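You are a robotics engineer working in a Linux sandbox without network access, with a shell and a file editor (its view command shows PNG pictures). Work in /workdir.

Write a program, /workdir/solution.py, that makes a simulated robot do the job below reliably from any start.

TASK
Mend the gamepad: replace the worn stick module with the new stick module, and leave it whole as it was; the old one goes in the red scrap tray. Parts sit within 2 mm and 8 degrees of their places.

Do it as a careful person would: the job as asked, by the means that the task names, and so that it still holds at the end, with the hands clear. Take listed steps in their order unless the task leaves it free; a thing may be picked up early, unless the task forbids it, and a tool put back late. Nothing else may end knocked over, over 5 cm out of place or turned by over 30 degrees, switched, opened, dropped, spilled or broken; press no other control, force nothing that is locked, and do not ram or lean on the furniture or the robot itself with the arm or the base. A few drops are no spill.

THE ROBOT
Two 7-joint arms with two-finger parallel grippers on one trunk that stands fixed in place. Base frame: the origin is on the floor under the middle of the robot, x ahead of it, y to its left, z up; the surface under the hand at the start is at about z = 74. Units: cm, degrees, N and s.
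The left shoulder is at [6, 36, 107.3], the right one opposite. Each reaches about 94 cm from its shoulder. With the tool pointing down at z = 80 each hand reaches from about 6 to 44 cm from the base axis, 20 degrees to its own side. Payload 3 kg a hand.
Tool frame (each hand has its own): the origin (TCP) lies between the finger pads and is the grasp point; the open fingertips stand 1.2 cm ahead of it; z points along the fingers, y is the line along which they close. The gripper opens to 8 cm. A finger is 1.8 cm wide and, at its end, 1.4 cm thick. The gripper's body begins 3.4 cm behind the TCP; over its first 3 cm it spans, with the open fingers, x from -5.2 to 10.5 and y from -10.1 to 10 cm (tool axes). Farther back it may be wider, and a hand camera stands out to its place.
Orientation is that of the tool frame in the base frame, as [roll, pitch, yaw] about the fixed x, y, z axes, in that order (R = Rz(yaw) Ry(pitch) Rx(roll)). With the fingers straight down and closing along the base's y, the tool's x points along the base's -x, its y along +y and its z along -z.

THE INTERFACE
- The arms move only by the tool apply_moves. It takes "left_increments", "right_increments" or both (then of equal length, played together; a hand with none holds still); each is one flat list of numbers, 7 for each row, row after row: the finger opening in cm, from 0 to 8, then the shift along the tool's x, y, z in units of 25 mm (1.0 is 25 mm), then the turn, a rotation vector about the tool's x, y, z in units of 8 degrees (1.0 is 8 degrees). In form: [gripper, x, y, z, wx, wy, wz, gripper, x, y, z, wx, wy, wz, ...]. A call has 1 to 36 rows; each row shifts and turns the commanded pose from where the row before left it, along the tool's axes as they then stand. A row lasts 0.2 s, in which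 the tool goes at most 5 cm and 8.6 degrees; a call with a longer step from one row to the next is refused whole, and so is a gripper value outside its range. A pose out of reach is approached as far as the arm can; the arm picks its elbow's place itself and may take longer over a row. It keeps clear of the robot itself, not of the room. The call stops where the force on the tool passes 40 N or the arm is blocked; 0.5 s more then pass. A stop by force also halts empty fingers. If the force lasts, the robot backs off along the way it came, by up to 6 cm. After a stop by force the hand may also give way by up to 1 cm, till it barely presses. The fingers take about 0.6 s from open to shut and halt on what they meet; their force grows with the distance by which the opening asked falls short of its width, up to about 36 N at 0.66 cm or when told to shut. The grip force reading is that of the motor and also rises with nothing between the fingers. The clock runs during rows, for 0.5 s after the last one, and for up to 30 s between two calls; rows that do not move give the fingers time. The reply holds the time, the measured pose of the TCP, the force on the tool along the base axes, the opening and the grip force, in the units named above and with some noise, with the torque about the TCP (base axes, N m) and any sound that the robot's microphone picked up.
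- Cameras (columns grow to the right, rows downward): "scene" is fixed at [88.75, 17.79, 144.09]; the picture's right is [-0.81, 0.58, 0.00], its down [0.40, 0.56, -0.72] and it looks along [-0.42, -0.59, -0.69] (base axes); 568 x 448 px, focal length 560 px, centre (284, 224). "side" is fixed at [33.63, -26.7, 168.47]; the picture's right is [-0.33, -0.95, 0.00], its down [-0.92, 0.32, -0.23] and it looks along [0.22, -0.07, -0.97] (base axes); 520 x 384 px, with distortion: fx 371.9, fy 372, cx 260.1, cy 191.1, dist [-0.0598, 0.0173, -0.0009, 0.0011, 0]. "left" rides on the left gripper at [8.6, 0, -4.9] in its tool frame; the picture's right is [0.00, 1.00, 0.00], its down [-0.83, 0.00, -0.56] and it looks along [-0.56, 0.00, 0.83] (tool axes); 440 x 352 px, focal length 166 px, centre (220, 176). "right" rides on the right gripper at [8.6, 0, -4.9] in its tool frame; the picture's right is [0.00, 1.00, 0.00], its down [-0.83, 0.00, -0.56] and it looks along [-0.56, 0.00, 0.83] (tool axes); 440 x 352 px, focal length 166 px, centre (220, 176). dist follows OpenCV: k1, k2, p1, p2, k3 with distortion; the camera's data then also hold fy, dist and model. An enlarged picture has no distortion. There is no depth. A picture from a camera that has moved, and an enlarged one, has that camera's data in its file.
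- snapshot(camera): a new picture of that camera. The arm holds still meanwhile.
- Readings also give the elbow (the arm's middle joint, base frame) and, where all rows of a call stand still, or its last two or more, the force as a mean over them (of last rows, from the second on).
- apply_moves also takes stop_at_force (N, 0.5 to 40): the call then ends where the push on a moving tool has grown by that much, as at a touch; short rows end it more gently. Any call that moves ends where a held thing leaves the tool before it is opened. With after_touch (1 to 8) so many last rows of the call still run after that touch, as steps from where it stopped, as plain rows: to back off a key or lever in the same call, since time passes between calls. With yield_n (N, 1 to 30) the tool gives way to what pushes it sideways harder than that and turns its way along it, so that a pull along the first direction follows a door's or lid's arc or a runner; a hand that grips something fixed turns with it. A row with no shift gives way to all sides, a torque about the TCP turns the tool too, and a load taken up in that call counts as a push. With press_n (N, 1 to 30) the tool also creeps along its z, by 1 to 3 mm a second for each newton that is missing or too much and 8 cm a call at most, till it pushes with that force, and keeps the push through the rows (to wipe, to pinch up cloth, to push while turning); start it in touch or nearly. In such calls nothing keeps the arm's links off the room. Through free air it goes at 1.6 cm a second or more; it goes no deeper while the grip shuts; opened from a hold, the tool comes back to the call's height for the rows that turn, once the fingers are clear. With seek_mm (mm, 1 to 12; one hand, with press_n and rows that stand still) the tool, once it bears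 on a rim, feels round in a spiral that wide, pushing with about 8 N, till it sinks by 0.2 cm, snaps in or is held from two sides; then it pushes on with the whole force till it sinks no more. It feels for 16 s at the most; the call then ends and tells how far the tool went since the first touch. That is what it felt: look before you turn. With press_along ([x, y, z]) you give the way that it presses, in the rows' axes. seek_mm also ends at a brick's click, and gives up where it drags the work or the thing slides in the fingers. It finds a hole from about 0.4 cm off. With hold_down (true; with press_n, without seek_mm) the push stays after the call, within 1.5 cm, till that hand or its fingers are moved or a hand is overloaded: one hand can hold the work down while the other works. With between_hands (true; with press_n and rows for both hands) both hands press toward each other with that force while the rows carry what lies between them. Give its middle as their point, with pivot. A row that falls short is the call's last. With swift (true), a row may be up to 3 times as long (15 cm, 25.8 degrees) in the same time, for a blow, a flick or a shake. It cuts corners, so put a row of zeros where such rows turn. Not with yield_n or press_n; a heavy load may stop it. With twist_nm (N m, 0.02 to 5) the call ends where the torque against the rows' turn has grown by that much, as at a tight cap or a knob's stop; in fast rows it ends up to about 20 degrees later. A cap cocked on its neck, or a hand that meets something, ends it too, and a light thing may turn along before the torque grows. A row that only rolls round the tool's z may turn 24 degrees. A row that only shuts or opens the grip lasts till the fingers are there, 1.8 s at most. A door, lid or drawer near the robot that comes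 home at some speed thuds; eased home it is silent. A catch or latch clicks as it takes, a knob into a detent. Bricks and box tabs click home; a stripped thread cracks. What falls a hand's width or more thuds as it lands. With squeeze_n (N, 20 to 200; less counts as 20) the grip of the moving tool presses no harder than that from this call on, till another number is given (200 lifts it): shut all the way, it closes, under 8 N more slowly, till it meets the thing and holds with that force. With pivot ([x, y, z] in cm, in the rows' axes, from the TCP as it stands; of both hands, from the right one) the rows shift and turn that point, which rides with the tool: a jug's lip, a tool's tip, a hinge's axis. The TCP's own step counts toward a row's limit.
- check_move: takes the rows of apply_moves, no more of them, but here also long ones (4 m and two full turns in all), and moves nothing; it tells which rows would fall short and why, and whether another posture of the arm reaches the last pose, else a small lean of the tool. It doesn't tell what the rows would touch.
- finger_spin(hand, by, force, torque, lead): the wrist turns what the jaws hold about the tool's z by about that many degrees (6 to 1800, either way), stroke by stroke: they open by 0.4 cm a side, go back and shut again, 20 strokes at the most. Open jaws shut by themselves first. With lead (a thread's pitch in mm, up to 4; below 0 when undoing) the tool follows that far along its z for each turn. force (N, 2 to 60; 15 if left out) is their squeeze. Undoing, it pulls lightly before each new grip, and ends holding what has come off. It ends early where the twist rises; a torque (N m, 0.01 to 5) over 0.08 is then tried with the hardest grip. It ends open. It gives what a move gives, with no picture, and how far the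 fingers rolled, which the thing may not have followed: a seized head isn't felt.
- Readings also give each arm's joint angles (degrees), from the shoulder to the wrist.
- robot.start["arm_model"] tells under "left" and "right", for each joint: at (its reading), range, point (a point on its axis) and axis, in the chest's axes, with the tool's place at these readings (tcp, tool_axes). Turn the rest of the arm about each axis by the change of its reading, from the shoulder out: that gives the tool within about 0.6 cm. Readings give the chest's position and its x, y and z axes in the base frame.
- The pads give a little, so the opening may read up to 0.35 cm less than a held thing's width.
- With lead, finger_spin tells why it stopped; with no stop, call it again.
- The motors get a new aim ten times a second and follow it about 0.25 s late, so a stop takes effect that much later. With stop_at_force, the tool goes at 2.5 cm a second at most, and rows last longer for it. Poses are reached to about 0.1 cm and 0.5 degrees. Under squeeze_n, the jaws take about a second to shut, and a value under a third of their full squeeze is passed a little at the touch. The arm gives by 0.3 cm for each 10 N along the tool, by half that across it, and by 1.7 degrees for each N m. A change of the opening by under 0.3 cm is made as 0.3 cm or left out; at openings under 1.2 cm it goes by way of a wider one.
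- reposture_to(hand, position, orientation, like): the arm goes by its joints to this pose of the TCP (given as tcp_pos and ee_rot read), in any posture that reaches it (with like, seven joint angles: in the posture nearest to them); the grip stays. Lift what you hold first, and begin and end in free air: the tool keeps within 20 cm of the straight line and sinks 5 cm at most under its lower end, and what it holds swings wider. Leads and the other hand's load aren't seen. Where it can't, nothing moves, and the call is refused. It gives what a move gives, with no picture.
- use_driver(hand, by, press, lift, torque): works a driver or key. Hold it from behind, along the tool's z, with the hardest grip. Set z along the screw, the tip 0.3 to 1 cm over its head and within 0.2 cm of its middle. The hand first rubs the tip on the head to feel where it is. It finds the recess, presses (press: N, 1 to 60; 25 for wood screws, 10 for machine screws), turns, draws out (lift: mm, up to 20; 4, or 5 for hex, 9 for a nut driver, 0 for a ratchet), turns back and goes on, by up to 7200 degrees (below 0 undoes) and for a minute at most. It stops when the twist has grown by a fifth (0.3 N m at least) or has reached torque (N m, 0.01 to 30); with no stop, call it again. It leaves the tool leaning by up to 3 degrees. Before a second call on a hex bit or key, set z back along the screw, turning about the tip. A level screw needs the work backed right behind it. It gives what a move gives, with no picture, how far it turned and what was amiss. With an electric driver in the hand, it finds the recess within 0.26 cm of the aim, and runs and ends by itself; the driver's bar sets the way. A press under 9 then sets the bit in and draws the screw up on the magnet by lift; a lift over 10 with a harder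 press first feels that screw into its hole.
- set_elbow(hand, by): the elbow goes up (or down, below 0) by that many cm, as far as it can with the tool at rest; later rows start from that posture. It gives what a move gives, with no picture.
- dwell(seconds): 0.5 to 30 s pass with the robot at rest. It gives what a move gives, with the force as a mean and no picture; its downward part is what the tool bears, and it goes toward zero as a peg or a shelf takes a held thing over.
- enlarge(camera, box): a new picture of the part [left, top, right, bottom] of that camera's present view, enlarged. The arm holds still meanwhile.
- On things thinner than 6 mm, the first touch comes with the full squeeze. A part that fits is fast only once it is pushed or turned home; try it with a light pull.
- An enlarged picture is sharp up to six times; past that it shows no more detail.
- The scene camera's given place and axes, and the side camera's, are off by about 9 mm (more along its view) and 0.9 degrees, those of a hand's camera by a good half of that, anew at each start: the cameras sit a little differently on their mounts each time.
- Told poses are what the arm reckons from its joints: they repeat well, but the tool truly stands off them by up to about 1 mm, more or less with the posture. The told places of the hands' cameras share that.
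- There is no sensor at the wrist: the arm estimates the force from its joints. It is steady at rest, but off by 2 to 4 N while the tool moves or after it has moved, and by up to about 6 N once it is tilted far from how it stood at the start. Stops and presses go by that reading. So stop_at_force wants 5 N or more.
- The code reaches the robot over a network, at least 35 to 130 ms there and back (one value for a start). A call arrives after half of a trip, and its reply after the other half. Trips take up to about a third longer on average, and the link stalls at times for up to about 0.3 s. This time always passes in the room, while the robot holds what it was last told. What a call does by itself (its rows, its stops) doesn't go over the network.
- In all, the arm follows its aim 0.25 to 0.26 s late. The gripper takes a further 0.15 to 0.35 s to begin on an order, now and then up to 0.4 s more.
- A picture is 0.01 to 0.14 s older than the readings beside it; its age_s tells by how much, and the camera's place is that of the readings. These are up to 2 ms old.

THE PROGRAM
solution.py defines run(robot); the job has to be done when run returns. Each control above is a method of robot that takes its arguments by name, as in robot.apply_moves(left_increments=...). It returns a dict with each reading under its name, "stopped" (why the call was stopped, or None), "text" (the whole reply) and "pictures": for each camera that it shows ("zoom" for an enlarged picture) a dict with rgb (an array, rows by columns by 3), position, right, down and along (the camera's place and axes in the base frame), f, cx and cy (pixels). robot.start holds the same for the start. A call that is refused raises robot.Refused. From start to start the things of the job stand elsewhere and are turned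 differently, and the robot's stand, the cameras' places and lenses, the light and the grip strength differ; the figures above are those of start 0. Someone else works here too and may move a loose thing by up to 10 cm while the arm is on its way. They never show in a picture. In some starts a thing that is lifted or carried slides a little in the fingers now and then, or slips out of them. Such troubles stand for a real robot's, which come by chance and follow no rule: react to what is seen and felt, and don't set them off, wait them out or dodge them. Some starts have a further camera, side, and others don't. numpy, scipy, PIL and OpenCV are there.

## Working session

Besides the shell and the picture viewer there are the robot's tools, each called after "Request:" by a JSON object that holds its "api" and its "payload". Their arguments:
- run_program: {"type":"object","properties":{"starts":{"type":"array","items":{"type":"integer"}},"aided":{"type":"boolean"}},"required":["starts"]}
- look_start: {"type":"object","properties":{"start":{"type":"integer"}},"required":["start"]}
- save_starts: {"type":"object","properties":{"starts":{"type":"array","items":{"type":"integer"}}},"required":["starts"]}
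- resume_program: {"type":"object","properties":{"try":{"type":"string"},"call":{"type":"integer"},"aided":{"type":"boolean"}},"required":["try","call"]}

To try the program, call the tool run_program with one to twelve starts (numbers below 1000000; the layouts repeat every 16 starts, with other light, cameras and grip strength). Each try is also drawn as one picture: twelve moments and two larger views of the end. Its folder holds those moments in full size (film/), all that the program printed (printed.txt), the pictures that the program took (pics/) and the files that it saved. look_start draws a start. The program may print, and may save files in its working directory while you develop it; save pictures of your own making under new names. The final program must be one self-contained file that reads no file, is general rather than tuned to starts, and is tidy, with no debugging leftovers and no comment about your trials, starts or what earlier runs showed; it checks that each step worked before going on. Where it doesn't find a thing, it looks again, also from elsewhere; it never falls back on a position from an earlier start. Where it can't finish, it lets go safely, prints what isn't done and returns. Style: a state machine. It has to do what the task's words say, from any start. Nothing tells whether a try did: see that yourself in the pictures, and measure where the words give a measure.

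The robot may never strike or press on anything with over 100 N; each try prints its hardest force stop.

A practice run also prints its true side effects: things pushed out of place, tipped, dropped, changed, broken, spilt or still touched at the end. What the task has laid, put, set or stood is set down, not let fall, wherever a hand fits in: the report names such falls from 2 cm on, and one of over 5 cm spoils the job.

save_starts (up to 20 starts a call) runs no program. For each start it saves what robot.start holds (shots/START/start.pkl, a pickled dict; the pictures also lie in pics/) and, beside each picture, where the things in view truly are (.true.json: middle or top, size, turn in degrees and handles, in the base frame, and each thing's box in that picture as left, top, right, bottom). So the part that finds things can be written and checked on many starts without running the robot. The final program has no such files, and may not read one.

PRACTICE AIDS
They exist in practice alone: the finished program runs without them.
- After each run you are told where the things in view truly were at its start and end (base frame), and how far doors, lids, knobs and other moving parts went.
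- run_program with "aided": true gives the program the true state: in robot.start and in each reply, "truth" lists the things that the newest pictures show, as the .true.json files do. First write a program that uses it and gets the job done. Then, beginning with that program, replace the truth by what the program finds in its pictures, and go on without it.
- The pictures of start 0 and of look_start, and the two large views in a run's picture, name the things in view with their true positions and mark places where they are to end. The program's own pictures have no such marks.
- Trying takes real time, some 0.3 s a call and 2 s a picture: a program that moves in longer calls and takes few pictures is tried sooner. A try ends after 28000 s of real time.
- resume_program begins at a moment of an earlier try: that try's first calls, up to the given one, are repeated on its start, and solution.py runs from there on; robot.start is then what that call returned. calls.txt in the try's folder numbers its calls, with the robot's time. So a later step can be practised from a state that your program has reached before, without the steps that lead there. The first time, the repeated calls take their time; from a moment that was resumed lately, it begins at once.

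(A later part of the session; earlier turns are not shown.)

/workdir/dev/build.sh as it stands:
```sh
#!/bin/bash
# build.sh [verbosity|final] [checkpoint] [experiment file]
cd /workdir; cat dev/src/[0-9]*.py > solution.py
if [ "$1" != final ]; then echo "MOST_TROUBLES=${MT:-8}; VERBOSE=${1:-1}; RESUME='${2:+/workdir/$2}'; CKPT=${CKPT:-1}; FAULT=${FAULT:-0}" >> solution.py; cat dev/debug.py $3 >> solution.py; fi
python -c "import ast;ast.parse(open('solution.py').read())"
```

```bash
cd /workdir; cat dev/src/2_vision.py dev/src/3_room.py
```

```text
# ----------------------------------------------------------------------------------------- vision

# The right hand's camera in that hand's frame; its columns are right, down and along.
CAMERA = np.array([[0.0, 0.827, 0.5622, -8.6],
                   [1.0, 0.0, 0.0, 0.0],
                   [0.0, 0.5622, -0.827, 4.76],
                   [0.0, 0.0, 0.0, 1.0]])

# Weights on log R, G, B whose sum falls at the outline of a solid of that colour.
CUES = {"teal": (-1, 1, 0), "light": (0, 0, 1), "dark": (0, -1, 0), "grey": (-1, 0, 0.5),
        "green": (-0.5, 1, -0.5), "brown": (1, -0.5, -0.5), "red": (1, -1, 0), "pink": (0, -1, 1),
        "button": (0, -1, 0), "in green": (0.5, -1, 0.5), "in brown": (-1, 0.5, 0.5)}

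# Colours that a picture does not tell apart from the given one.
LOOKALIKES = {"grey": ("dark", "button", "stick"), "light": ("stick",), "brown": ("red",)}

# Prior spreads of a fit: shift along x, y, z and turn about them.
ON_TABLE = (2.0, 2.0, 0.0, 0.0, 0.0, 10.0)
ANYHOW = (1.0, 1.0, 1.0, 15.0, 15.0, 15.0)
MOUNT_SPREAD = (0.5, 0.5, 1.0, 0.6, 0.6, 0.6)
EDGE_NOISE = 0.08


def log_colours(rgb):
    """Redness, blueness and brightness on a log scale."""
    red, green, blue = np.moveaxis(np.log(rgb + 6.0), -1, 0)
    return np.stack([red - green, blue - green, green], -1)


def colour_masks(relative):
    """How well each pixel fits each colour, from log colours relative to the table's wood."""
    red, blue, bright = np.moveaxis(relative, -1, 0)
    neutral = (ramp(blue - red, 0.17, 0.33) * ramp(blue - red, 1.0, 0.8)
               * ramp(red, -0.7, -0.5) * ramp(red, 0.1, -0.02))
    return {"wood": (ramp(blue - red, 0.32, 0.18) * ramp(np.abs(red), 0.26, 0.16)
                     * ramp(blue, 0.28, 0.18) * ramp(bright, -0.85, -0.6)),
            "dark": neutral * ramp(bright, -0.3, -0.55),
            "button": neutral * ramp(bright, -0.2, -0.45),
            "grey": neutral * ramp(bright, -0.05, -0.25),
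            "light": neutral * ramp(bright, -0.5, -0.25),
            "teal": ramp(red, -0.4, -0.65) * ramp(blue, 0.0, 0.15),
            "green": ramp(red, -0.2, -0.45) * ramp(blue, 0.25, 0.1),
            "brown": ramp(red, 0.06, 0.16) * ramp(red, 0.7, 0.55) * ramp(blue, 0.12, 0.0),
            "red": ramp(red, 0.3, 0.45) * ramp(blue, -0.05, 0.1),
            "pink": ramp(red, -0.08, 0.03) * ramp(red, 0.42, 0.3) * ramp(blue, 0.15, 0.28)}


def hull_of(pixels):
    return cv2.convexHull(pixels.astype(np.float32), returnPoints=False)[:, 0]


def outward(edges):
    return np.c_[edges[:, 1], -edges[:, 0]] / (np.linalg.norm(edges, axis=1)[:, None] + 1e-9)


def within(corners, pixels, margin):
    normals = outward(np.roll(corners, -1, 0) - corners)
    return (pixels @ normals.T - (corners * normals).sum(1) < margin).all(1)


class View:
    """A picture, the pose of the hand that took it and the solids that stood in its way."""

    def __init__(self, eye, picture, hand_pose, blockers):
        self.eye, self.hand_pose, self.blockers = eye, hand_pose, blockers
        self.rgb = cv2.GaussianBlur(picture["rgb"].astype(np.float32), (0, 0), 0.8)
        self.size = np.array(self.rgb.shape[1::-1])
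        self.focal = picture["f"]
        self.centre = np.array([picture["cx"], picture["cy"]]) - 0.5

    def in_camera(self, points, mount=None):
        mount = self.eye.mount if mount is None else mount
        return apply(inverse(self.hand_pose @ CAMERA @ twist(mount)), points)

    def project(self, points, mount=None):
        local = self.in_camera(points, mount)
        return self.centre + self.focal * local[..., :2] / np.maximum(local[..., 2:], 0.5)

    def silhouette(self, solids, margin, colours=None):
        """Where the solids show, or just those of them that have one of the colours."""
        mask = np.zeros(self.rgb.shape[:2], np.uint8)
        for solid in sorted(solids, key=lambda solid: solid.points[:, 2].max()):
            pixels = self.project(solid.points)
            cv2.fillConvexPoly(mask, np.round(pixels[hull_of(pixels)]).astype(np.int32),
                               int(colours is None or solid.colour in colours))
        return cv2.dilate(mask, np.ones((2 * margin + 1,) * 2, np.uint8)).astype(np.float32)

    def votes(self):
        """For each colour, 1 where the picture has it, -1 where not and 0 where it is blocked."""
        clear = 1.0 - self.silhouette(self.blockers, 4)
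        masks = colour_masks(log_colours(self.rgb) - self.eye.wood)
        return {colour: (2.0 * mask - 1.0) * clear for colour, mask in masks.items()}

    def sample(self, image, points):
        return ndimage.map_coordinates(image, self.project(points).T[::-1], order=1)

    def from_above(self, image, xs, ys, z):
        """An image of this view, laid out on a level plane; rows follow x and columns y."""
        points = np.stack([*np.meshgrid(xs, ys, indexing="ij"), np.full((len(xs), len(ys)), z)], -1)
        pixels = self.project(points).astype(np.float32)
        return cv2.remap(image.astype(np.float32), pixels[..., 0], pixels[..., 1], cv2.INTER_LINEAR)

    def outline(self, solids, others=()):
        """Points on the solids' visible outlines, with their normals, cues and owners."""
        everything = [*solids, *others, *self.blockers]
        pixels = [self.project(solid.points) for solid in everything]
        hulls = [hull_of(projected) for projected in pixels]
        eye, found = (self.hand_pose @ CAMERA)[:3, 3], []
        for solid, projected, hull in zip(solids, pixels, hulls):
            if not solid.sharp:
                continue
            following = np.roll(hull, -1)
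            edges = projected[following] - projected[hull]
            lengths = np.linalg.norm(edges, axis=1)
            ends = np.cumsum(lengths)
            along = np.arange(0.0, ends[-1], max(4.0, ends[-1] / 150))
            side = np.searchsorted(ends, along, "right")
            rest = ((ends[side] - along) / lengths[side])[:, None]
            points = solid.points[hull[side]] * rest + solid.points[following[side]] * (1 - rest)
            spots = self.project(points)
            keep = ((spots > 6) & (spots < self.size - 7)).all(1)
            for other, its_pixels, its_hull in zip(everything, pixels, hulls):
                alike = other.colour == solid.colour
                if other is not solid and (alike or other.hides(solid, eye)):
                    keep &= ~within(its_pixels[its_hull], spots, 0 if alike else 3)
            found.append((points[keep], outward(edges)[side][keep],
                          np.tile(CUES[solid.colour], (keep.sum(), 1)),
                          np.full(keep.sum(), solid.owner)))
        return [np.concatenate(column) for column in zip(*found)]

    def edges(self, spots, normals, cues, reach):
        """How far along each normal the matching edge lies, and how clearly it shows."""
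        step = max(0.5, reach / 12)
        flank = int(np.ceil(2.5 / step))
        count = int(reach / step) + 1 + flank
        offsets = np.arange(-count, count + 1) * step
        probes = (spots[:, None] + normals[:, None] * offsets[:, None]).astype(np.float32)
        colours = cv2.remap(self.rgb, probes[..., 0], probes[..., 1], cv2.INTER_LINEAR,
                            borderMode=cv2.BORDER_REPLICATE)
        level = (np.log(colours + 6.0) * cues[:, None]).sum(2)
        fall = ramp(level[:, :-2 * flank] - level[:, 2 * flank:], 0.0, 0.3)
        slope = np.linalg.norm(np.gradient(colours, axis=1), axis=2)[:, flank:-flank]
        offsets = offsets[flank:-flank]
        best = np.argmax(slope * fall * np.exp(-0.5 * (offsets / reach) ** 2), 1)
        rows, peak = np.arange(len(best)), np.clip(best, 1, len(offsets) - 2)
        before, at, after = (slope[rows, peak + k] for k in (-1, 0, 1))
        part = np.clip(0.5 * (before - after) / np.minimum(before - 2 * at + after, -1e-3), -1, 1)
        return offsets[peak] + part * step, fall[rows, best] * (best == peak)


class Eye:
    """Finds and measures things; learns the wood's colour and how the camera sits on its mount."""

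    def __init__(self):
        self.mount = np.zeros(6)
        self.wood = None

    def learn_wood(self, views, table):
        xs, ys = np.arange(44.0, 66.0), np.arange(-50.0, -5.0)
        patches = [view.from_above(view.rgb, xs, ys, table) for view in views]
        self.wood = np.median(log_colours(np.array(patches)).reshape(-1, 3), 0)

    def search(self, thing, views, xs, ys, base, ground="wood"):
        """Matches the thing's colours, as seen from above, over a grid: scores and best yaws."""
        cell = xs[1] - xs[0]
        solids = sorted(thing.solids(pose()), key=lambda solid: solid.points[:, 2].max())
        votes = [view.votes() for view in views]
        heights = {solid.colour: solid.points[:, 2].max() for solid in solids}
        colours = [colour for colour in heights if colour in votes[0]]
        maps = {}
        for colour in (*colours, ground):
            plans = [view.from_above(vote[colour], xs, ys, base + heights.get(colour, 0.0))
                     for view, vote in zip(views, votes)]
            maps[colour] = np.sum(plans, 0) / np.maximum(np.count_nonzero(plans, 0), 1)
        radius = int((thing.extent + 2.0) / cell)
        yaws = np.arange(0.0, max(thing.symmetry, 1), 6.0)
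        scores = []
        for yaw in yaws:
            paint = np.zeros((2 * radius + 1,) * 2, np.uint8)
            for solid in solids:
                if solid.colour in colours:
                    top = apply(pose(yaw=yaw), solid.points[-32:])[:, 1::-1] / cell + radius
                    cv2.fillConvexPoly(paint, np.round(top * 8).astype(np.int32),
                                       colours.index(solid.colour) + 1, shift=3)
            gap = ndimage.distance_transform_edt(paint == 0) * cell
            layers = {colour: paint == k + 1 for k, colour in enumerate(colours)}
            layers[ground] = (gap > 0.6) & (gap < 1.8)
            weights = {colour: np.sqrt(layer.sum()) for colour, layer in layers.items()}
            total = sum(cv2.filter2D(maps[colour], -1, layer / weights[colour],
                                     borderType=cv2.BORDER_CONSTANT)
                        for colour, layer in layers.items() if layer.any())
            scores.append(total / sum(weights.values()))
        return np.max(scores, 0), yaws[np.argmax(scores, 0)]

    def blobs(self, thing, views, centre, radius, known):
        """Points in space where all the views show the thing's colour, apart from known solids."""
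        colour, cell = thing.shape[0].colour, max(0.2, radius / 70)
        span = np.arange(-radius, radius, cell)
        axes = centre[0] + span, centre[1] + span, centre[2] + np.arange(0.2, 5.5, cell)
        agreed = 0.0
        for view in views:
            explained = view.silhouette(known, 2, (colour, *LOOKALIKES.get(colour, ())))
            votes = view.votes()[colour] * (1.0 - explained)
            agreed += np.stack([view.from_above(votes, *axes[:2], z) for z in axes[2]], -1)
        patches, _ = ndimage.label(agreed > max(len(views) - 1.6, 1.2))
        volumes = np.bincount(patches.ravel()) * cell ** 3
        labels = [label for label in np.argsort(-volumes) if label and volumes[label] > 0.3 * thing.extent]
        middles = ndimage.center_of_mass(patches > 0, patches, labels)
        return [np.array([axis[0] for axis in axes]) + cell * np.array(middle) for middle in middles]

    def locate(self, thing, views, points):
        """The pose, in any attitude, that fits best with the thing's middle near one of the points."""
        middle = thing.middle

        def attempt(centre):
            with thing.supposed(centre @ inverse(middle)):
                found, support = self.fit(thing, views, ANYHOW, centre, 0.5 + 0.15 * thing.extent)
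            return support["all"] * (apart(found @ middle, centre) < thing.extent), found @ middle

        turns = np.arange(0.0, max(thing.symmetry, 1), 30.0)
        attitudes = [pose(yaw=yaw_of(thing.pose) + turn) for turn in turns]
        if thing.extent < 3.0:
            attitudes += [pose(lean=180.0), *(pose(yaw=yaw, lean=lean) for lean in (40.0, 90.0)
                                              for yaw in range(0, 360, 45))]
        tries = [attempt(pose(*point) @ attitude) for point in points for attitude in attitudes]
        for nudge in np.vstack([np.eye(3), -np.eye(3)] * 2):
            tries.sort(key=lambda tried: -tried[0])
            tries += [attempt(centre @ twist([0, 0, 0, *nudge * 25.0])) for _, centre in tries[:2]]
        share, centre = max(tries, key=lambda tried: tried[0])
        if thing.shape is DISC and self.is_reversed(centre, views):
            centre = centre @ pose(lean=180.0)
        return centre @ inverse(middle), share

    @staticmethod
    def is_reversed(centre, views):
        """The disc has the same outline either way up, but only its underside has a dark hole."""
        evidence = 0.0
        for view in views:
            sight = apply(inverse(centre) @ view.hand_pose @ CAMERA, np.zeros(3))
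            facing = sight[2] / np.linalg.norm(sight)
            ring = cylinder("grey", 1.0, *[np.sign(facing) * DISC[0].high / 2] * 2).points[:32]
            hole, face = (np.median(view.sample(view.rgb[..., 1], apply(centre, ring * [radius, radius, 1.0])))
                          for radius in (0.12, 0.7))
            evidence += facing ** 3 * (1.0 if hole < 0.55 * face else -1.0)
        return evidence > 0.0

    def fit(self, thing, views, spread=ON_TABLE, axes=None, reach=0.7, others=(), calibrate=False):
        """The thing's pose that fits the edges best, and the share of each part's outline seen."""
        start = thing.pose
        axes = start if axes is None else axes
        spreads = np.r_[spread, np.array(MOUNT_SPREAD) * calibrate]
        spreads[5] *= thing.symmetry > 0
        free = np.flatnonzero(spreads)
        state = np.r_[np.zeros(6), self.mount]

        def placement(values):
            return axes @ twist(values[:6]) @ inverse(axes) @ start

        for reach in np.geomspace(reach, 0.09, 7):
            here = placement(state)
            sightings = []
            for view in views:
                points, normals, cues, owners = view.outline(thing.solids(here), others)
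                if len(points):
                    scale = view.focal / view.in_camera(points)[:, 2]
                    spots = view.project(points)
                    shift, clear = view.edges(spots, normals, cues, max(2.5, reach * scale.mean()))
                    sightings.append((view, apply(inverse(here), points), normals / scale[:, None],
                                      spots + normals * shift[:, None], clear, owners))
            if not sightings:
                return start, {"all": 0.0}

            def misses(values):
                there = placement(values)
                return np.concatenate([
                    ((view.project(apply(there, local), values[6:]) - aims) * ways).sum(1)
                    for view, local, ways, aims, _, _ in sightings])

            clear, owners = (np.concatenate([seen[k] for seen in sightings]) for k in (4, 5))
            miss = misses(state)
            slopes = np.array([(misses(state + 0.01 * np.eye(12)[k]) - miss) / 0.01 for k in free])
            prior, step = spreads[free] ** -2.0, np.zeros(len(free))
            for _ in range(8):
                outlying = (miss + step @ slopes) / max(0.02, reach / 4)
                weighted = slopes * clear ** 2 / (1 + outlying ** 2) / EDGE_NOISE ** 2
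                step = -np.linalg.solve(weighted @ slopes.T + np.diag(prior),
                                        weighted @ miss + prior * state[free])
            state[free] += step
            self.mount = state[6:].copy()
        agrees = (clear > 0.4) & (np.abs(misses(state)) < 0.07)
        support = {owner: agrees[owners == owner].mean() for owner in set(owners)
                   if (owners == owner).sum() > 12}
        return placement(state), {**support, "all": agrees.sum() / max(len(agrees), 40)}


# ------------------------------------------------------------------------------------------- room

CELL = 0.5
GRID_X = np.arange(15.0, 105.0, CELL)
GRID_Y = np.arange(-80.0, 30.0, CELL)
LEVELS = np.arange(0.0, 28.0, CELL)
LEAFLET_LEAN = np.tan(np.radians(26.0))


class Room:
    """The fixed surroundings. A ray that reaches the table's wood runs through free space."""

    def __init__(self, views, things, table):
        self.table = table
        solids = [solid for thing in things for solid in thing.solids()]
        masks = [self.open_pixels(view, solids) for view in views]

        def seen(z):
            return np.array([view.from_above(mask, GRID_X, GRID_Y, table + z)
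                             for view, mask in zip(views, masks)])

        self.edge = self.near_edge(views[0], min(thing.pose[0, 3] for thing in things) - 8.0)
        profile = seen(0.0)[:, (GRID_X > self.edge + 3.0) & (GRID_X < self.edge + 35.0)].mean((0, 1))
        rise = ndimage.gaussian_filter1d(profile, 2.0, order=1)
        self.wall = GRID_Y[np.argmax(rise * (GRID_Y < -40.0))]

        free = np.logical_or.accumulate([seen(z).max(0) > 0.5 for z in LEVELS])
        height = ndimage.grey_closing(CELL * (~free).sum(0), size=3)
        height[GRID_X < self.edge + 1.0] = 0.0
        height = np.minimum(height, self.leaflet(height))
        height[:, GRID_Y <= self.wall] = np.inf
        self.height = height
        self.space = ndimage.distance_transform_edt(LEVELS >= height[..., None], CELL) - CELL / 2
        leads = ndimage.binary_closing((seen(0.3) < 0.75).sum(0) > 1, iterations=2)
        bare = (height == 0.0) & ~leads & (GRID_X > self.edge + 2.0)[:, None]
        self.bare = ndimage.distance_transform_edt(bare, CELL)

    @staticmethod
    def open_pixels(view, solids):
        """The broad patches of a picture that show wood or one of the loose things on it."""
        mask = (view.votes()["wood"] > 0.2) | (view.silhouette(solids, 3) > 0)
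        patches, _ = ndimage.label(ndimage.binary_opening(mask, iterations=1))
        broad = np.bincount(patches.ravel())[patches] > 300
        return (patches > 0) & broad & (view.silhouette(view.blockers, 4) == 0)

    def near_edge(self, view, limit):
        """The table's edge toward the robot: the farthest step in colour that runs right across.

        Unlike a seam in the wood, it has the wall's colour before it at its right end.
        """
        xs = np.arange(GRID_X[0], max(limit, GRID_X[0] + 5.0), 0.25)
        plan = view.from_above(view.rgb, xs, np.arange(-52.0, -5.0, 0.5), self.table)
        steps = np.abs(np.log(plan[3:] + 6.0) - np.log(plan[:-3] + 6.0)).sum(2)
        across = np.percentile(ndimage.maximum_filter1d(steps, 3, axis=0), 35, axis=1)
        end = log_colours(plan[:, 2:12]).mean(1)
        change = [np.abs(end[k + 3:k + 11].mean(0) - end[max(k - 8, 0):k + 1].mean(0)).sum()
                  for k in range(len(across))]
        scores = np.minimum(across, 0.55) * np.minimum(change, 0.45)
        return xs[np.flatnonzero(scores >= min(0.13, scores.max()))[-1]]

    def leaflet(self, height):
        """A bound on the height beyond the foot of the leaflet, which leans back from it."""
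        span = (GRID_Y > self.wall + 8.0) & (GRID_Y < self.wall + 42.0)
        tall = (height > 3.0) & (GRID_X > self.edge + 30.0)[:, None]
        slope, foot = theilslopes(GRID_X[np.argmax(tall[:, span], 0)], GRID_Y[span])[:2]
        beyond = GRID_X[:, None] - (foot - CELL + slope * GRID_Y)
        return np.where((beyond > 0.0) & (GRID_Y < self.wall + 49.0), beyond / LEAFLET_LEAN, np.inf)

    def clearance(self, points):
        index = (points - [GRID_X[0], GRID_Y[0], self.table]) / CELL
        found = ndimage.map_coordinates(self.space, index.T, order=1, mode="nearest")
        return np.where(points[:, 2] > self.table + LEVELS[-1] + 2.0, points[:, 1] - self.wall, found)

    def bare_around(self, points):
        """How far the bare table top reaches around each point."""
        index = (points[:, :2] - [GRID_X[0], GRID_Y[0]]) / CELL
        return ndimage.map_coordinates(self.bare, index.T, order=1)
```

```bash
cd /workdir; cat dev/src/4_hands.py; cat dev/debug.py; cat dev/ck.py; cat dev/drop.sh; ls runs | tail -15
```

```text
# ------------------------------------------------------------------------------------------ hands

TO_TOOL = np.array([-1.0, 1.0, -1.0])
FINGERTIP = 1.2
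GUARD = 7.0
SQUEEZE = 36.0
SWIVEL = {"left": 0.0, "right": -8.0}


class Link:
    """Calls the robot, and keeps its newest readings and the last pop or snap that it heard."""

    def __init__(self, robot):
        self.robot, self.readings, self.sound = robot, dict(robot.start), None
        self.still = False

    def call(self, control, **arguments):
        try:
            reply = getattr(self.robot, control)(**arguments)
        except self.robot.Refused as refusal:
            raise Trouble(f"{control} was refused: {refusal}") from None
        self.readings.update(reply)
        self.still = False
        for line in reply["text"].split("\n"):
            if line.startswith("heard"):
                self.sound = [self.sound, *re.findall("pop|snap", line)][-1]
        return reply

    def picture(self, control, **arguments):
        """A picture of the right hand's camera, taken once the arm has come to rest."""
        if not self.still:
            self.call("dwell", seconds=0.5)
        pictures = self.call(control, camera="right", **arguments)["pictures"]
        self.still = True
        return pictures["zoom" if control == "enlarge" else "right"]


class Hand:
    def __init__(self, link, side, middle_yaw):
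        self.link, self.side, self.middle_yaw = link, side, middle_yaw
        self.shoulder = np.array([6.0, 36.0 if side == "left" else -36.0, 107.3])
        self.opening = min(self.width, 8.0)
        self.riders, self.grasp = [], None

    def reading(self, name):
        return self.link.readings[f"{self.side}_{name}"]

    @property
    def pose(self):
        matrix = pose(*self.reading("tcp_pos"))
        turn = Rotation.from_euler("xyz", self.reading("ee_rot"), degrees=True)
        matrix[:3, :3] = turn.as_matrix() * TO_TOOL
        return matrix

    @property
    def width(self):
        return self.reading("width")

    @property
    def load(self):
        return self.riders[0] if self.riders else None

    def holds(self):
        return abs(self.width - self.grasp.width) < 0.35

    def solids(self):
        return [solid.placed(self.pose) for solid in hand_solids(self.width)]

    def cloud(self):
        """Points of the hand and of its load, in the hand's frame."""
        load = self.load.solids(self.load.seat) if self.load else []
        return underside(hand_solids(self.width) + load)

    def yaw(self, matrix):
        """A pose's yaw within the one full turn that this hand keeps to."""
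        return wrapped(yaw_of(matrix), self.middle_yaw)

    def reaches(self, matrix, spare=0.0):
        """Whether the arm gets there, without its wrist leaning far out or toward the wall."""
        ahead, aside, up = apply(matrix, [0.0, 0.0, 20.7]) - self.shoulder
        stretch = np.hypot(np.hypot(ahead, aside) - 8.8, up)
        roll = self.yaw(matrix) - np.degrees(np.arctan2(aside, ahead))
        return (24.0 + spare < stretch < 69.5 - spare and -100.0 < roll < 185.0
                and abs(matrix[0, 2]) < 0.45 and matrix[1, 2] > -0.45)

    def path(self, start, end, step, turn=7.5):
        """Evenly spaced poses from start to end."""
        ends = np.array([[*matrix[:3, 3], self.yaw(matrix),
                          *turn_between(pose(yaw=yaw_of(matrix)), matrix)] for matrix in (start, end)])
        change = ends[1] - ends[0]
        turning = abs(change[3]) + np.linalg.norm(change[4:])
        count = int(max(apart(start, end) / step, turning / turn)) + 1
        return [pose(*at[:4]) @ twist([0, 0, 0, *at[4:]]) for at in np.linspace(*ends, count + 1)]

    def rows(self, poses):
        return [[self.opening, *(apply(inverse(start), end[:3, 3]) * TO_TOOL / 2.5),
                 *(turn_between(start, end) * TO_TOOL / 8.0)] for start, end in zip(poses, poses[1:])]

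    def play(self, rows, **options):
        """Runs the rows; returns why they were stopped, if they were."""
        for first in range(0, len(rows), 36):
            numbers = [float(number) for row in rows[first:first + 36] for number in row]
            reply = self.link.call("apply_moves", **{f"{self.side}_increments": numbers}, **options)
            if self.load and not self.holds():
                raise Trouble(f"the {self.load.name} has slipped")
            if reply["stopped"]:
                return reply["stopped"]
        return None

    def stay(self, count, **options):
        return self.play([[self.opening, 0, 0, 0, 0, 0, 0]] * count, **options)

    def slide(self, goal, step, **options):
        return self.play(self.rows(self.path(self.pose, goal, step)), **options)

    def move(self, goal, step=3.5, **options):
        """A straight move that has to arrive."""
        for _ in range(3):
            stopped = self.slide(goal, step, **options)
            if stopped:
                raise Trouble(f"the {self.side} hand was {stopped}")
            if apart(self.pose, goal) < 0.3 and np.linalg.norm(turn_between(self.pose, goal)) < 1.5:
                return
        raise Trouble(f"the {self.side} hand fell short")

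    def swing(self, goal, step=3.5, **options):
        """A move that may turn far: it goes in stages, and the elbow is brought back after each."""
        poses = self.path(self.pose, goal, step, 4.0)
        turned = sum(np.abs(turn_between(*pair)) for pair in zip(poses, poses[1:]))
        for index in np.linspace(0, len(poses) - 1, int(turned @ [1 / 16, 1 / 16, 1 / 60]) + 2)[1:]:
            self.move(poses[round(index)], step, **options)
            self.straighten()

    def straighten(self):
        """Swings the elbow back to its place; as the hand turns, it drifts toward the wall."""
        joints = np.array(self.reading("joint angles"))
        drift = joints[2] - SWIVEL[self.side] * np.clip(joints[1] / 10.0, -2.0, 1.0)
        if abs(drift) > 7.0:
            joints[[0, 2]] += 1.3 * drift * np.array([np.cos(np.radians(joints[1])), -1.0])
            self.link.call("reposture_to", hand=self.side, position=self.reading("tcp_pos"),
                           orientation=self.reading("ee_rot"), like=joints.tolist())

    def settle(self, goal):
        """Corrects the pose until the readings agree closely with the goal."""
        for _ in range(5):
            miss = np.linalg.norm((self.pose - goal)[:2, 3])
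            if miss < 0.025 and np.linalg.norm(turn_between(self.pose, goal)) < 0.25:
                return
            self.play(self.rows([self.pose, raised(goal, 0.35), goal]))

    def touch(self, goal, step=0.12):
        """Creeps toward the goal; tells whether something stopped it."""
        return bool(self.slide(goal, step, stop_at_force=GUARD))

    def down(self):
        """The way straight down, in the tool's axes."""
        return (-self.pose[2, :3] * TO_TOOL).tolist()

    def press(self, force, count, **options):
        return self.stay(count, press_n=force, press_along=self.down(), **options)

    def set_opening(self, opening):
        if abs(opening - self.opening) > 0.05:
            self.opening = opening
            self.stay(7, squeeze_n=SQUEEZE)


# ---- debug tail
import time as _t
np.set_printoptions(precision=2,suppress=True,linewidth=220)
_S=dict(n=0,job=None,elbow=99,truth=None,calls=0)
def _p(T): return '(%.2f %.2f %.2f y%.1f t%.1f)'%(*T[:3,3],yaw_of(T),np.degrees(np.arccos(np.clip(T[2,2],-1,1))))
_F=open('log.txt','w',buffering=1); _print=print
def _log(*a): _print('  ',*a,file=_F)
def print(*a):
    _print(*a,file=_F)
    if not str(a[0]).startswith('>'): _print('#%d'%_S['calls'],' '.join(map(str,a))[:160])
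_TN={'gamepad':('gamepad shell',(0,-2.0)),'faceplate':('faceplate',(0,0)),'holder':('pink parts',(0,0)),'scrap tray':('red scrap',(0,0)),'right cap':('thumb cap',(0,0)),'left cap':('thumb cap',(0,0)),'direction disc':('direction',(0,0)),'new module':('stick module',(0,0)),'worn module':('worn stick',(0,0))}
def _true(thing,T):
    if not _S['truth']: return ''
    n,o=_TN[thing.name]; mid={'faceplate':.62,'direction disc':.44}.get(thing.name,1.4 if 'module' in thing.name else .85)
    p=apply(T,[*o,mid]); c=[t for t in _S['truth'] if t['name'].startswith(n) and t.get('centre')]
    if not c: return 'T-'
    t=min(c,key=lambda t:np.linalg.norm(np.array(t['centre'])-p)); e=np.array(t['centre'])-p
    return 'T%s y%s t%s'%(e.round(1),t.get('yaw'),t.get('tilt'))
_call=Link.call
def _call2(self,control,**k):
    j=_S['job']
    if FAULT and j and control=='apply_moves' and 'right_increments' in k and j.right.load and j.right.load is not j.pad and j.right.opening==0 and 'press_n' not in k and 'stop_at_force' not in k and _S.get('faults',0)<2 and j.lost is None:
        rng=_S.setdefault('rng',np.random.default_rng(int(abs(j.pad_origin[0,3])*1000)%9973+int(FAULT*1000)))
        rows=np.array(k['right_increments']).reshape(-1,7)
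        if np.abs(rows[:,1:]).sum()>0.3 and rng.random()<FAULT:
            i=rng.integers(0,len(rows)); rows=np.vstack([rows,np.zeros((4,7))])[:i+4][:36]; i=min(i,32); rows[i:,0]=min(8,j.right.width+1.2)
            _S['faults']=_S.get('faults',0)+1; print('FAULT',j.right.load.name,_p(j.right.load.pose),'pad',_p(j.pad.pose))
            self.robot.apply_moves(right_increments=rows.ravel().tolist()); _S['calls']+=1
            k['right_increments']=[0.0]*7*6
    r=_call(self,control,**k); _S['calls']+=1
    if r.get('truth'): _S['truth']=r['truth']
    if j and j.room is not None: _S['elbow']=min(_S['elbow'],self.readings['right_elbow'][1]-j.room.wall)
    if control=="reposture_to" and VERBOSE>1: _log("REPOST",np.round(r["right_elbow"]).astype(int),np.round(r["right_joint angles"]).astype(int))
    if control=='apply_moves':
        side='left' if 'left_increments' in k else 'right'
        h=[l for l in r['text'].split('\n') if not l.startswith(('left_','right_','chest','clock','left j','right j','stops so'))]
        hard=[l for l in h if l.startswith('hardest')]; h=[l for l in h if not l.startswith('hardest')]
        if hard and hard!=_S.get('hard'): _S['hard']=hard; print('HARD',hard[0])
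        if VERBOSE>1 or ((h or 'press_n' in k) and VERBOSE):
            _log('#%d'%_S['calls'],side[0],r[side+'_tcp_pos'],r[side+'_ee_rot'],'F',r[side+'_force'],'w',r[side+'_width'],'E',np.round(r[side+'_elbow']).astype(int),np.round(r[side+'_joint angles']).astype(int) if VERBOSE>1 else '',{a:b for a,b in k.items() if a in('press_n','seek_mm')},' | '.join(h).replace('the force on the tool changed by as much as was asked','TOUCH').split('; the commanded')[0][:230])
    return r
Link.call=_call2
_fit=Eye.fit
def _fit2(self,thing,views,*a,**k):
    T0=thing.pose; T,sup=_fit(self,thing,views,*a,**k)
    if k.get('reach')==0.2 or (a and a[0] is ANYHOW): return T,sup
    _S['n']+=1; v=views[-1]; im=cv2.resize(np.clip(v.rgb*1.25,0,255).astype('u1'),None,fx=2,fy=2,interpolation=cv2.INTER_CUBIC)
    try:
        P,N,C,O=v.outline(thing.solids(T),k.get('others',())); P[0]; sp=v.project(P); sc=v.focal/v.in_camera(P)[:,2]
        sh,cl=v.edges(sp,N,C,max(2.5,0.09*sc.mean()))
        for p,a,b in zip(sp,np.abs(sh/sc),cl): cv2.circle(im,(int(round(2*p[0]+.5)),int(round(2*p[1]+.5))),1,(255,0,0) if b<=0.4 else (255,255,0) if a>0.07 else (0,255,0),-1)
    except Exception as e: pass
    cv2.imwrite('f%03d_%s.jpg'%(_S['n'],thing.name.replace(' ','_')),im[...,::-1])
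    d=inverse(T0)@T
    if VERBOSE: _log('f%d'%_S['n'],'HAND' if isinstance(thing.host,Hand) else 'fit',thing.name,_p(T),'d',d[:3,3],turn_between(T0,T).round(1),' '.join('%s %.2f'%(getattr(o,'name',o)[:5],s) for o,s in sup.items()),_true(thing,T),self.mount if k.get('calibrate') else '')
    return T,sup
Eye.fit=_fit2
_loc=Eye.locate
def _loc2(self,thing,views,points):
    t0=_t.process_time(); T,s=_loc(self,thing,views,points); ims=[]
    for v in views:
        im=np.clip(v.rgb*1.25,0,255).astype('u1')
        for p in v.project(v.outline(thing.solids(T))[0]): cv2.circle(im,(int(round(p[0])),int(round(p[1]))),1,(0,255,0),-1)
        ims.append(im)
    _S['n']+=1; cv2.imwrite('f%03d_locate.jpg'%_S['n'],np.hstack(ims)[...,::-1])
    _log('f%d'%_S['n'],'LOCATE',thing.name,np.array(points),_p(T),'%.2f'%s,_true(thing,T),'cpu %.0f'%(_t.process_time()-t0))
    return T,s
Eye.locate=_loc2
_gr=Bench.grip
def _gr2(self,thing,grasp):
    if self.lost: _log('GRIP',np.round(self.right.reading('joint angles')).astype(int),thing.name,'hand',_p(thing.pose@grasp.at),'rel',_p(grasp.at),'w',grasp.width,'spare %.2f'%self.spare_room(thing,grasp,thing.pose))
    return _gr(self,thing,grasp)
Bench.grip=_gr2
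_bl=Eye.blobs
def _bl2(self,*a):
    r=_bl(self,*a); _log('blobs',*r); return r
Eye.blobs=_bl2
def _wrap(name):
    f=getattr(Job,name)
    def g(self):
        _S['job']=self
        if name not in('survey','feel_table'): _save(self,name)
        if name=='recover' and self.right.load and not self.right.holds() and _S['truth']: print('LOST',self.right.load.name,_p(self.right.load.pose),'pad',_p(self.pad.pose))
        if name!='choose' or VERBOSE: print('>',name,self.part.name if self.part else '','#%d'%_S['calls'],'t%.0f'%self.link.readings['clock'],'elb %.0f'%_S['elbow'])
        return f(self)
    g.__name__=name; setattr(Job,name,g)
for _n in 'survey feel_table calibrate choose move_pad return_pad tell_worn take_off park scrap take_up fit inspect recover seek rescue make_room drag withdraw'.split(): _wrap(_n)

import pickle as _pk, sys as _sys, types as _ty, os as _os
_CONST=dict(SHELL=SHELL,PLATE=PLATE,DISC=DISC,CAP=CAP,HOLDER=HOLDER,TRAY=TRAY)
_G=globals()
def _reg():
    m=_ty.ModuleType(Job.__module__); m.__dict__.update(_G); _sys.modules[Job.__module__]=m
def _save(job,name):
    if not CKPT: return
    class P(_pk.Pickler):
        def persistent_id(s,o):
            if o is job.link.robot: return 'robot'
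            if o is job.survey_views and name!='calibrate': return 'empty'
            if o is job.link.readings: return 'readings'
            for k,v in _CONST.items():
                if o is v: return k
    _reg()
    import gzip
    with gzip.open('ck_%03d.pkl'%_S['calls'],'wb',compresslevel=1) as f: P(f).dump((job,name,_S['n']))
def _old(job):
    job.link.still=False; job.__dict__.setdefault('moved_away',[])
    if hasattr(job,'grasp'): job.right.grasp=job.grasp; job.left.grasp=None; job.lost=None; del job.grasp; job.covers[-1].grasps=make_plate().grasps
def _load(robot,path):
    class U(_pk.Unpickler):
        def persistent_load(s,k): return robot if k=='robot' else [] if k=='empty' else dict(robot.start) if k=='readings' else _CONST[k]
    _reg(); import gzip
    job,name,_S['n']=U(gzip.open(path,'rb')).load(); _old(job); _S['calls']=int(path[-7:-4]); _S['job']=job
    return job,name
def truth(job,*names):
    r=job.link.call('snapshot',camera='scene')
    for t in r.get('truth',[]):
        if any(n in t['name'] for n in names): print('     T',t['name'],t.get('centre'),t.get('yaw'),t.get('tilt'),t.get('foot_top_z'))
def run(robot):
    if RESUME:
        job,name=_load(robot,RESUME)
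        if 'experiment' in _G: return experiment(job)
        job.clear_hands=getattr(job,name); job.run()
    else: Job(robot).run()
    _print('end; elbow gap %.0f; cpu %.0f'%(_S['elbow'],_t.process_time()))
import glob,os,sys
os.chdir('/workdir')
src=''.join(open(f).read() for f in sorted(glob.glob('dev/src/[0-9]*.py')))
os.makedirs('/tmp/ckw',exist_ok=True); os.chdir('/tmp/ckw')
exec(src+"VERBOSE=0; RESUME=''; CKPT=0; FAULT=0\n"+open('/workdir/dev/debug.py').read().replace("_sys.modules[Job.__module__]=m","_sys.modules[Job.__module__]=m; _sys.modules['solution']=m"))
os.chdir('/workdir'); print=_print
import pickle as pk,gzip
class FakeRobot:
    start=pk.load(open('shots/0/start.pkl','rb'))
def load(path):
    class U(pk.Unpickler):
        def persistent_load(s,k): return FakeRobot if k=='robot' else [] if k=='empty' else dict(FakeRobot.start) if k=='readings' else _CONST[k]
        def find_class(s,m,n): return globals()[n] if n in ('Job','Link','Hand','Eye','Room','Thing','Part','Solid','Grasp','View') else super().find_class(m,n)
    return U(gzip.open(path,'rb')).load()[0]
def draw(job,marks=(),k=8):
    h=np.minimum(job.room.height,28); im=np.zeros((*h.shape,3),'u1'); im[:]=(255-h*7)[...,None]; im[job.room.bare>0]=(200,235,255)
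    im=cv2.resize(im,None,fx=k*CELL,fy=k*CELL,interpolation=cv2.INTER_NEAREST)
    def px(p): p=np.atleast_2d(p); return np.c_[(p[:,1]-GRID_Y[0])*k,(p[:,0]-GRID_X[0])*k].astype(np.int32)
    for t in job.lying():
        for s in t.solids(): cv2.polylines(im,[px(s.points[:32])],True,(0,0,0),1)
    for p,c in marks: cv2.circle(im,tuple(int(v) for v in px(p)[0]),2,c,-1)
    for x in range(20,100,10): cv2.line(im,(0,int((x-GRID_X[0])*k)),(12,int((x-GRID_X[0])*k)),(0,0,255))
    im=im[::-1,::-1][int(10*k):int(83*k),int(20*k):int(100*k)].copy()
    return im
#!/bin/bash
# drop.sh checkpoint seed trials names
cd /workdir; (echo "SEED=$2; TRIALS=$3; NAMES='$4'"; cat dev/exp/e22.py) > dev/exp/cur.py; dev/build.sh 1 $1 dev/exp/cur.py
064_start49
065_start49
066_start49
067_start49
068_start49
069_start66
069_start67
069_start68
069_start69
069_start70
069_start71
069_start72
069_start73
069_start74
069_start75
```

```bash
cd /workdir; grep -n "" runs/069_start69/log.txt | sed -n '/#44[0-9]/,$p' | cut -c1-230 | head -70
```

```text
108:> fit new module #444 t634 elb 19
109:   f54 fit gamepad (51.35 -39.21 74.28 y-91.0 t0.0) d [-0.05  0.03  0.  ] [0.  0.  0.6] old m 0.91 gamep 0.96 all 0.94 T[-0.1 -0.   0.8] y-91.0 t0 
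110:   f55 HAND new module (50.45 -37.25 77.30 y-91.5 t0.6) d [-0.04 -0.06 -0.  ] [-0.   0.4  0.3] new m 1.00 all 1.00 T[-0.1 -0.1 -0.1] y-91.0 t1 
111:FAULT new module (50.45 -37.31 76.92 y-91.0 t0.4) pad (51.35 -39.21 74.28 y-91.0 t0.0)
112:fit: the new module has slipped
113:LOST new module (50.51 -37.29 76.87 y-91.0 t0.2) pad (51.35 -39.21 74.28 y-91.0 t0.0)
114:> recover new module #454 t646 elb 19
115:> park new module #456 t651 elb 19
116:   f56 HAND new module (50.48 -37.39 79.99 y-91.0 t0.2) d [0. 0. 0.] [ 0. -0.  0.] new m 0.00 all 0.00 T[-0.8 -0.1 -0.3] y-92.0 t90 
117:   f57 HAND new module (50.55 -36.63 79.87 y-91.0 t4.1) d [-0.76  0.06 -0.12] [0.5 4.1 0.1] new m 0.24 all 0.24 T[-0.8 -0.8 -0.2] y-92.0 t90 
118:   f58 HAND new module (50.66 -36.98 79.01 y-91.0 t2.9) d [-0.42  0.17 -0.48] [1.4 2.4 0. ] new m 0.07 all 0.07 T[-0.9 -0.5  0.7] y-92.0 t90 
119:   f59 HAND new module (50.51 -38.10 79.49 y-91.0 t2.0) d [ 0.21  0.05 -0.3 ] [ 0.4 -1.8  0. ] new m 0.01 all 0.01 T[-0.8  0.6  0.2] y-92.0 t90 
120:   f60 HAND new module (50.64 -36.21 79.64 y-90.9 t4.7) d [-0.68  0.14 -0.14] [1.3 4.5 0.2] new m 0.15 all 0.15 T[-0.9 -1.2  0.1] y-92.0 t90 
121:   f61 fit new module (61.62 -45.15 74.28 y-44.5 t0.0) d [0.68 0.26 0.  ] [0.  0.  1.5] new m 0.30 all 0.30 T[-0.7 -0.6 -0.7] y94.0 t90 
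122:   f62 fit new module (61.61 -45.15 74.28 y-43.5 t0.0) d [0.49 0.3  0.  ] [  0.    0.  -31.5] new m 0.30 all 0.30 T[-0.7 -0.6 -0.7] y94.0 t90 
123:   f63 fit new module (61.20 -45.55 74.28 y-48.1 t0.0) d [ 0.08 -0.15  0.  ] [ 0.   0.  23.9] new m 0.29 all 0.29 T[-0.3 -0.3 -0.7] y94.0 t90 
124:   f64 fit new module (60.67 -29.63 74.28 y-42.0 t0.0) d [-0.07 -0.06  0.  ] [ 0.  0. -0.] new m 0.00 all 0.00 T[  0.2 -16.2  -0.7] y94.0 t90 
125:   f65 fit new module (58.72 -49.62 74.28 y-42.0 t0.0) d [-0.07  0.13  0.  ] [0. 0. 0.] new m 0.00 all 0.00 T[ 2.2  3.8 -0.7] y94.0 t90 
126:   f66 fit new module (61.70 -45.17 74.28 y-45.1 t0.0) d [0.28 0.3  0.  ] [  0.    0.  -21.1] new m 0.35 all 0.35 T[-0.8 -0.6 -0.7] y94.0 t90 
127:   f67 fit new module (55.24 -12.72 74.28 y24.0 t0.0) d [ 0.01 -0.    0.  ] [0. 0. 0.] new m 0.00 all 0.00 T[ -4.9 -28.4   1.1] y-91.0 t0 
128:   f68 fit new module (58.77 -39.63 74.28 y-48.0 t0.0) d [ 0.01 -0.04  0.  ] [0. 0. 0.] new m 0.00 all 0.00 T[ 2.1 -6.2 -0.7] y94.0 t90 
129:park: the new module is not where it was
130:> recover new module #477 t669 elb 19
131:> choose new module #478 t672 elb 19
132:> take_up new module #486 t682 elb 19
133:   f69 fit new module (61.27 -45.07 74.28 y-46.0 t0.0) d [0.38 0.07 0.  ] [0. 0. 0.] new m 0.21 all 0.21 T[-0.4 -0.7 -0.7] y94.0 t90 
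134:   f70 fit new module (61.02 -45.31 74.28 y-46.9 t0.0) d [-0.35 -0.22  0.  ] [ 0.   0.  19.1] new m 0.30 all 0.30 T[-0.1 -0.5 -0.7] y94.0 t90 
135:   f71 fit new module (61.21 -45.52 74.28 y-48.1 t0.0) d [-0.52 -0.32  0.  ] [ 0.   0.  17.9] new m 0.30 all 0.30 T[-0.3 -0.3 -0.7] y94.0 t90 
136:   f72 fit new module (55.65 -44.82 74.28 y-47.9 t0.0) d [-0.05 -0.15  0.  ] [0.  0.  0.1] new m 0.00 all 0.00 T[ 5.3 -1.  -0.7] y94.0 t90 
137:   f73 fit new module (58.53 -50.32 74.28 y-48.0 t0.0) d [-0.02 -0.1   0.  ] [0. 0. 0.] new m 0.00 all 0.00 T[ 2.4  4.5 -0.7] y94.0 t90 
138:   f74 fit new module (61.71 -45.14 74.28 y-44.9 t0.0) d [0.28 0.33 0.  ] [  0.    0.  -20.9] new m 0.34 all 0.34 T[-0.8 -0.7 -0.7] y94.0 t90 
139:   f75 fit new module (56.97 -13.39 74.28 y-48.0 t0.0) d [-0.01 -0.01  0.  ] [ 0.  0. -0.] new m 0.00 all 0.00 T[ -6.7 -27.7   1.1] y-91.0 t0 
140:   f76 fit new module (61.41 -50.39 74.28 y-42.0 t0.0) d [0.01 0.06 0.  ] [ 0.  0. -0.] new m 0.00 all 0.00 T[-0.5  4.6 -0.7] y94.0 t90 
141:take_up: the new module is not where it was
142:> recover new module #505 t698 elb 19
143:> choose new module #506 t700 elb 19
144:> take_up new module #514 t710 elb 19
145:   f77 fit new module (61.01 -45.33 74.28 y-46.6 t0.0) d [ 0.39 -0.29  0.  ] [ 0.   0.  -0.6] new m 0.29 all 0.29 T[-0.1 -0.5 -0.7] y94.0 t90 
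146:   f78 fit new module (61.21 -45.30 74.28 y-62.2 t0.0) d [-0.29 -0.04  0.  ] [0.  0.  3.8] new m 0.21 all 0.21 T[-0.3 -0.5 -0.7] y94.0 t90 
147:   f79 fit new module (55.65 -44.73 74.28 y-48.0 t0.0) d [ 0.03 -0.08  0.  ] [0. 0. 0.] new m 0.00 all 0.00 T[ 5.3 -1.1 -0.7] y94.0 t90 
148:   f80 fit new module (61.20 -45.53 74.28 y-48.3 t0.0) d [-0.52 -0.34  0.  ] [ 0.   0.  17.7] new m 0.30 all 0.30 T[-0.3 -0.3 -0.7] y94.0 t90 
149:   f81 fit new module (57.29 -49.64 74.28 y-48.0 t0.0) d [-0.18 -0.02  0.  ] [0. 0. 0.] new m 0.00 all 0.00 T[ 3.6  3.8 -0.7] y94.0 t90 
150:   f82 fit new module (61.70 -45.12 74.28 y-45.3 t0.0) d [0.26 0.34 0.  ] [  0.    0.  -21.3] new m 0.36 all 0.36 T[-0.8 -0.7 -0.7] y94.0 t90 
151:   f83 fit new module (56.96 -13.40 74.28 y-48.0 t0.0) d [-0.02 -0.02  0.  ] [ 0.  0. -0.] new m 0.00 all 0.00 T[ -6.7 -27.7   1.1] y-91.0 t0 
152:   f84 fit new module (58.91 -39.63 74.28 y-42.0 t0.0) d [-0.03  0.02  0.  ] [ 0.  0. -0.] new m 0.00 all 0.00 T[ 2.  -6.2 -0.7] y94.0 t90 
153:take_up: the new module is not where it was
154:> recover new module #533 t726 elb 19
155:> choose new module #534 t728 elb 19
156:> take_up new module #541 t737 elb 19
157:   f85 fit new module (61.31 -45.10 74.28 y-46.1 t0.0) d [0.43 0.08 0.  ] [ 0.   0.  -0.1] new m 0.19 all 0.19 T[-0.4 -0.7 -0.7] y94.0 t90 
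158:   f86 fit new module (61.23 -45.53 74.28 y-47.9 t0.0) d [0.2  0.01 0.  ] [ 0.   0.  24.1] new m 0.30 all 0.30 T[-0.3 -0.3 -0.7] y94.0 t90 
159:   f87 fit new module (55.77 -44.69 74.28 y-48.0 t0.0) d [ 0.09 -0.1   0.  ] [0. 0. 0.] new m 0.00 all 0.00 T[ 5.1 -1.1 -0.7] y94.0 t90 
160:   f88 fit new module (61.23 -45.53 74.28 y-48.0 t0.0) d [-0.5  -0.31  0.  ] [ 0.  0. 18.] new m 0.30 all 0.30 T[-0.3 -0.3 -0.7] y94.0 t90 
161:   f89 fit new module (57.28 -49.58 74.28 y-48.0 t0.0) d [-0.15 -0.05  0.  ] [0. 0. 0.] new m 0.00 all 0.00 T[ 3.6  3.8 -0.7] y94.0 t90 
162:   f90 fit new module (61.70 -45.15 74.28 y-44.7 t0.0) d [0.27 0.32 0.  ] [  0.    0.  -20.7] new m 0.35 all 0.35 T[-0.8 -0.6 -0.7] y94.0 t90 
163:   f91 fit new module (56.73 -12.87 74.28 y-48.0 t0.0) d [-0.01 -0.02  0.  ] [ 0.  0. -0.] new m 0.00 all 0.00 T[ -6.4 -28.2   1.1] y-91.0 t0 
164:   f92 fit new module (58.93 -39.57 74.28 y-48.0 t0.0) d [0.02 0.   0.  ] [0. 0. 0.] new m 0.00 all 0.00 T[ 2.  -6.2 -0.7] y94.0 t90 
165:take_up: the new module is not where it was
166:> recover new module #560 t753 elb 19
167:> choose new module #561 t756 elb 19
168:> take_up new module #569 t766 elb 19
169:   f93 fit new module (61.40 -44.95 74.28 y-45.2 t0.0) d [0.38 0.24 0.  ] [0.  0.  0.8] new m 0.30 all 0.30 T[-0.5 -0.8 -0.7] y94.0 t90 
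170:   f94 fit new module (61.26 -45.09 74.28 y-46.9 t0.0) d [-0.45  0.09  0.  ] [ 0.   0.  19.1] new m 0.21 all 0.21 T[-0.4 -0.7 -0.7] y94.0 t90 
171:   f95 fit new module (55.56 -44.74 74.28 y-48.1 t0.0) d [-0.03 -0.15  0.  ] [ 0.   0.  -0.1] new m 0.00 all 0.00 T[ 5.3 -1.1 -0.7] y94.0 t90 
172:   f96 fit new module (61.19 -45.53 74.28 y-48.3 t0.0) d [-0.61 -0.32  0.  ] [ 0.   0.  17.7] new m 0.30 all 0.30 T[-0.3 -0.3 -0.7] y94.0 t90 
173:   f97 fit new module (58.32 -49.70 74.28 y-42.0 t0.0) d [ 0.03 -0.03  0.  ] [ 0.  0. -0.] new m 0.00 all 0.00 T[ 2.6  3.9 -0.7] y94.0 t90 
174:   f98 fit new module (61.69 -45.10 74.28 y-45.3 t0.0) d [0.28 0.26 0.  ] [  0.    0.  -21.3] new m 0.36 all 0.36 T[-0.8 -0.7 -0.7] y94.0 t90 
175:   f99 fit new module (56.79 -13.19 74.28 y-48.0 t0.0) d [0. 0. 0.] [ 0.  0. -0.] new m 0.00 all 0.00 T[ -6.5 -27.9   1.1] y-91.0 t0 
176:   f100 fit new module (58.46 -50.45 74.28 y-48.0 t0.0) d [-0.12 -0.11  0.  ] [ 0.  0. -0.] new m 0.00 all 0.00 T[ 2.4  4.6 -0.7] y94.0 t90 
177:take_up: the new module is not where it was
```

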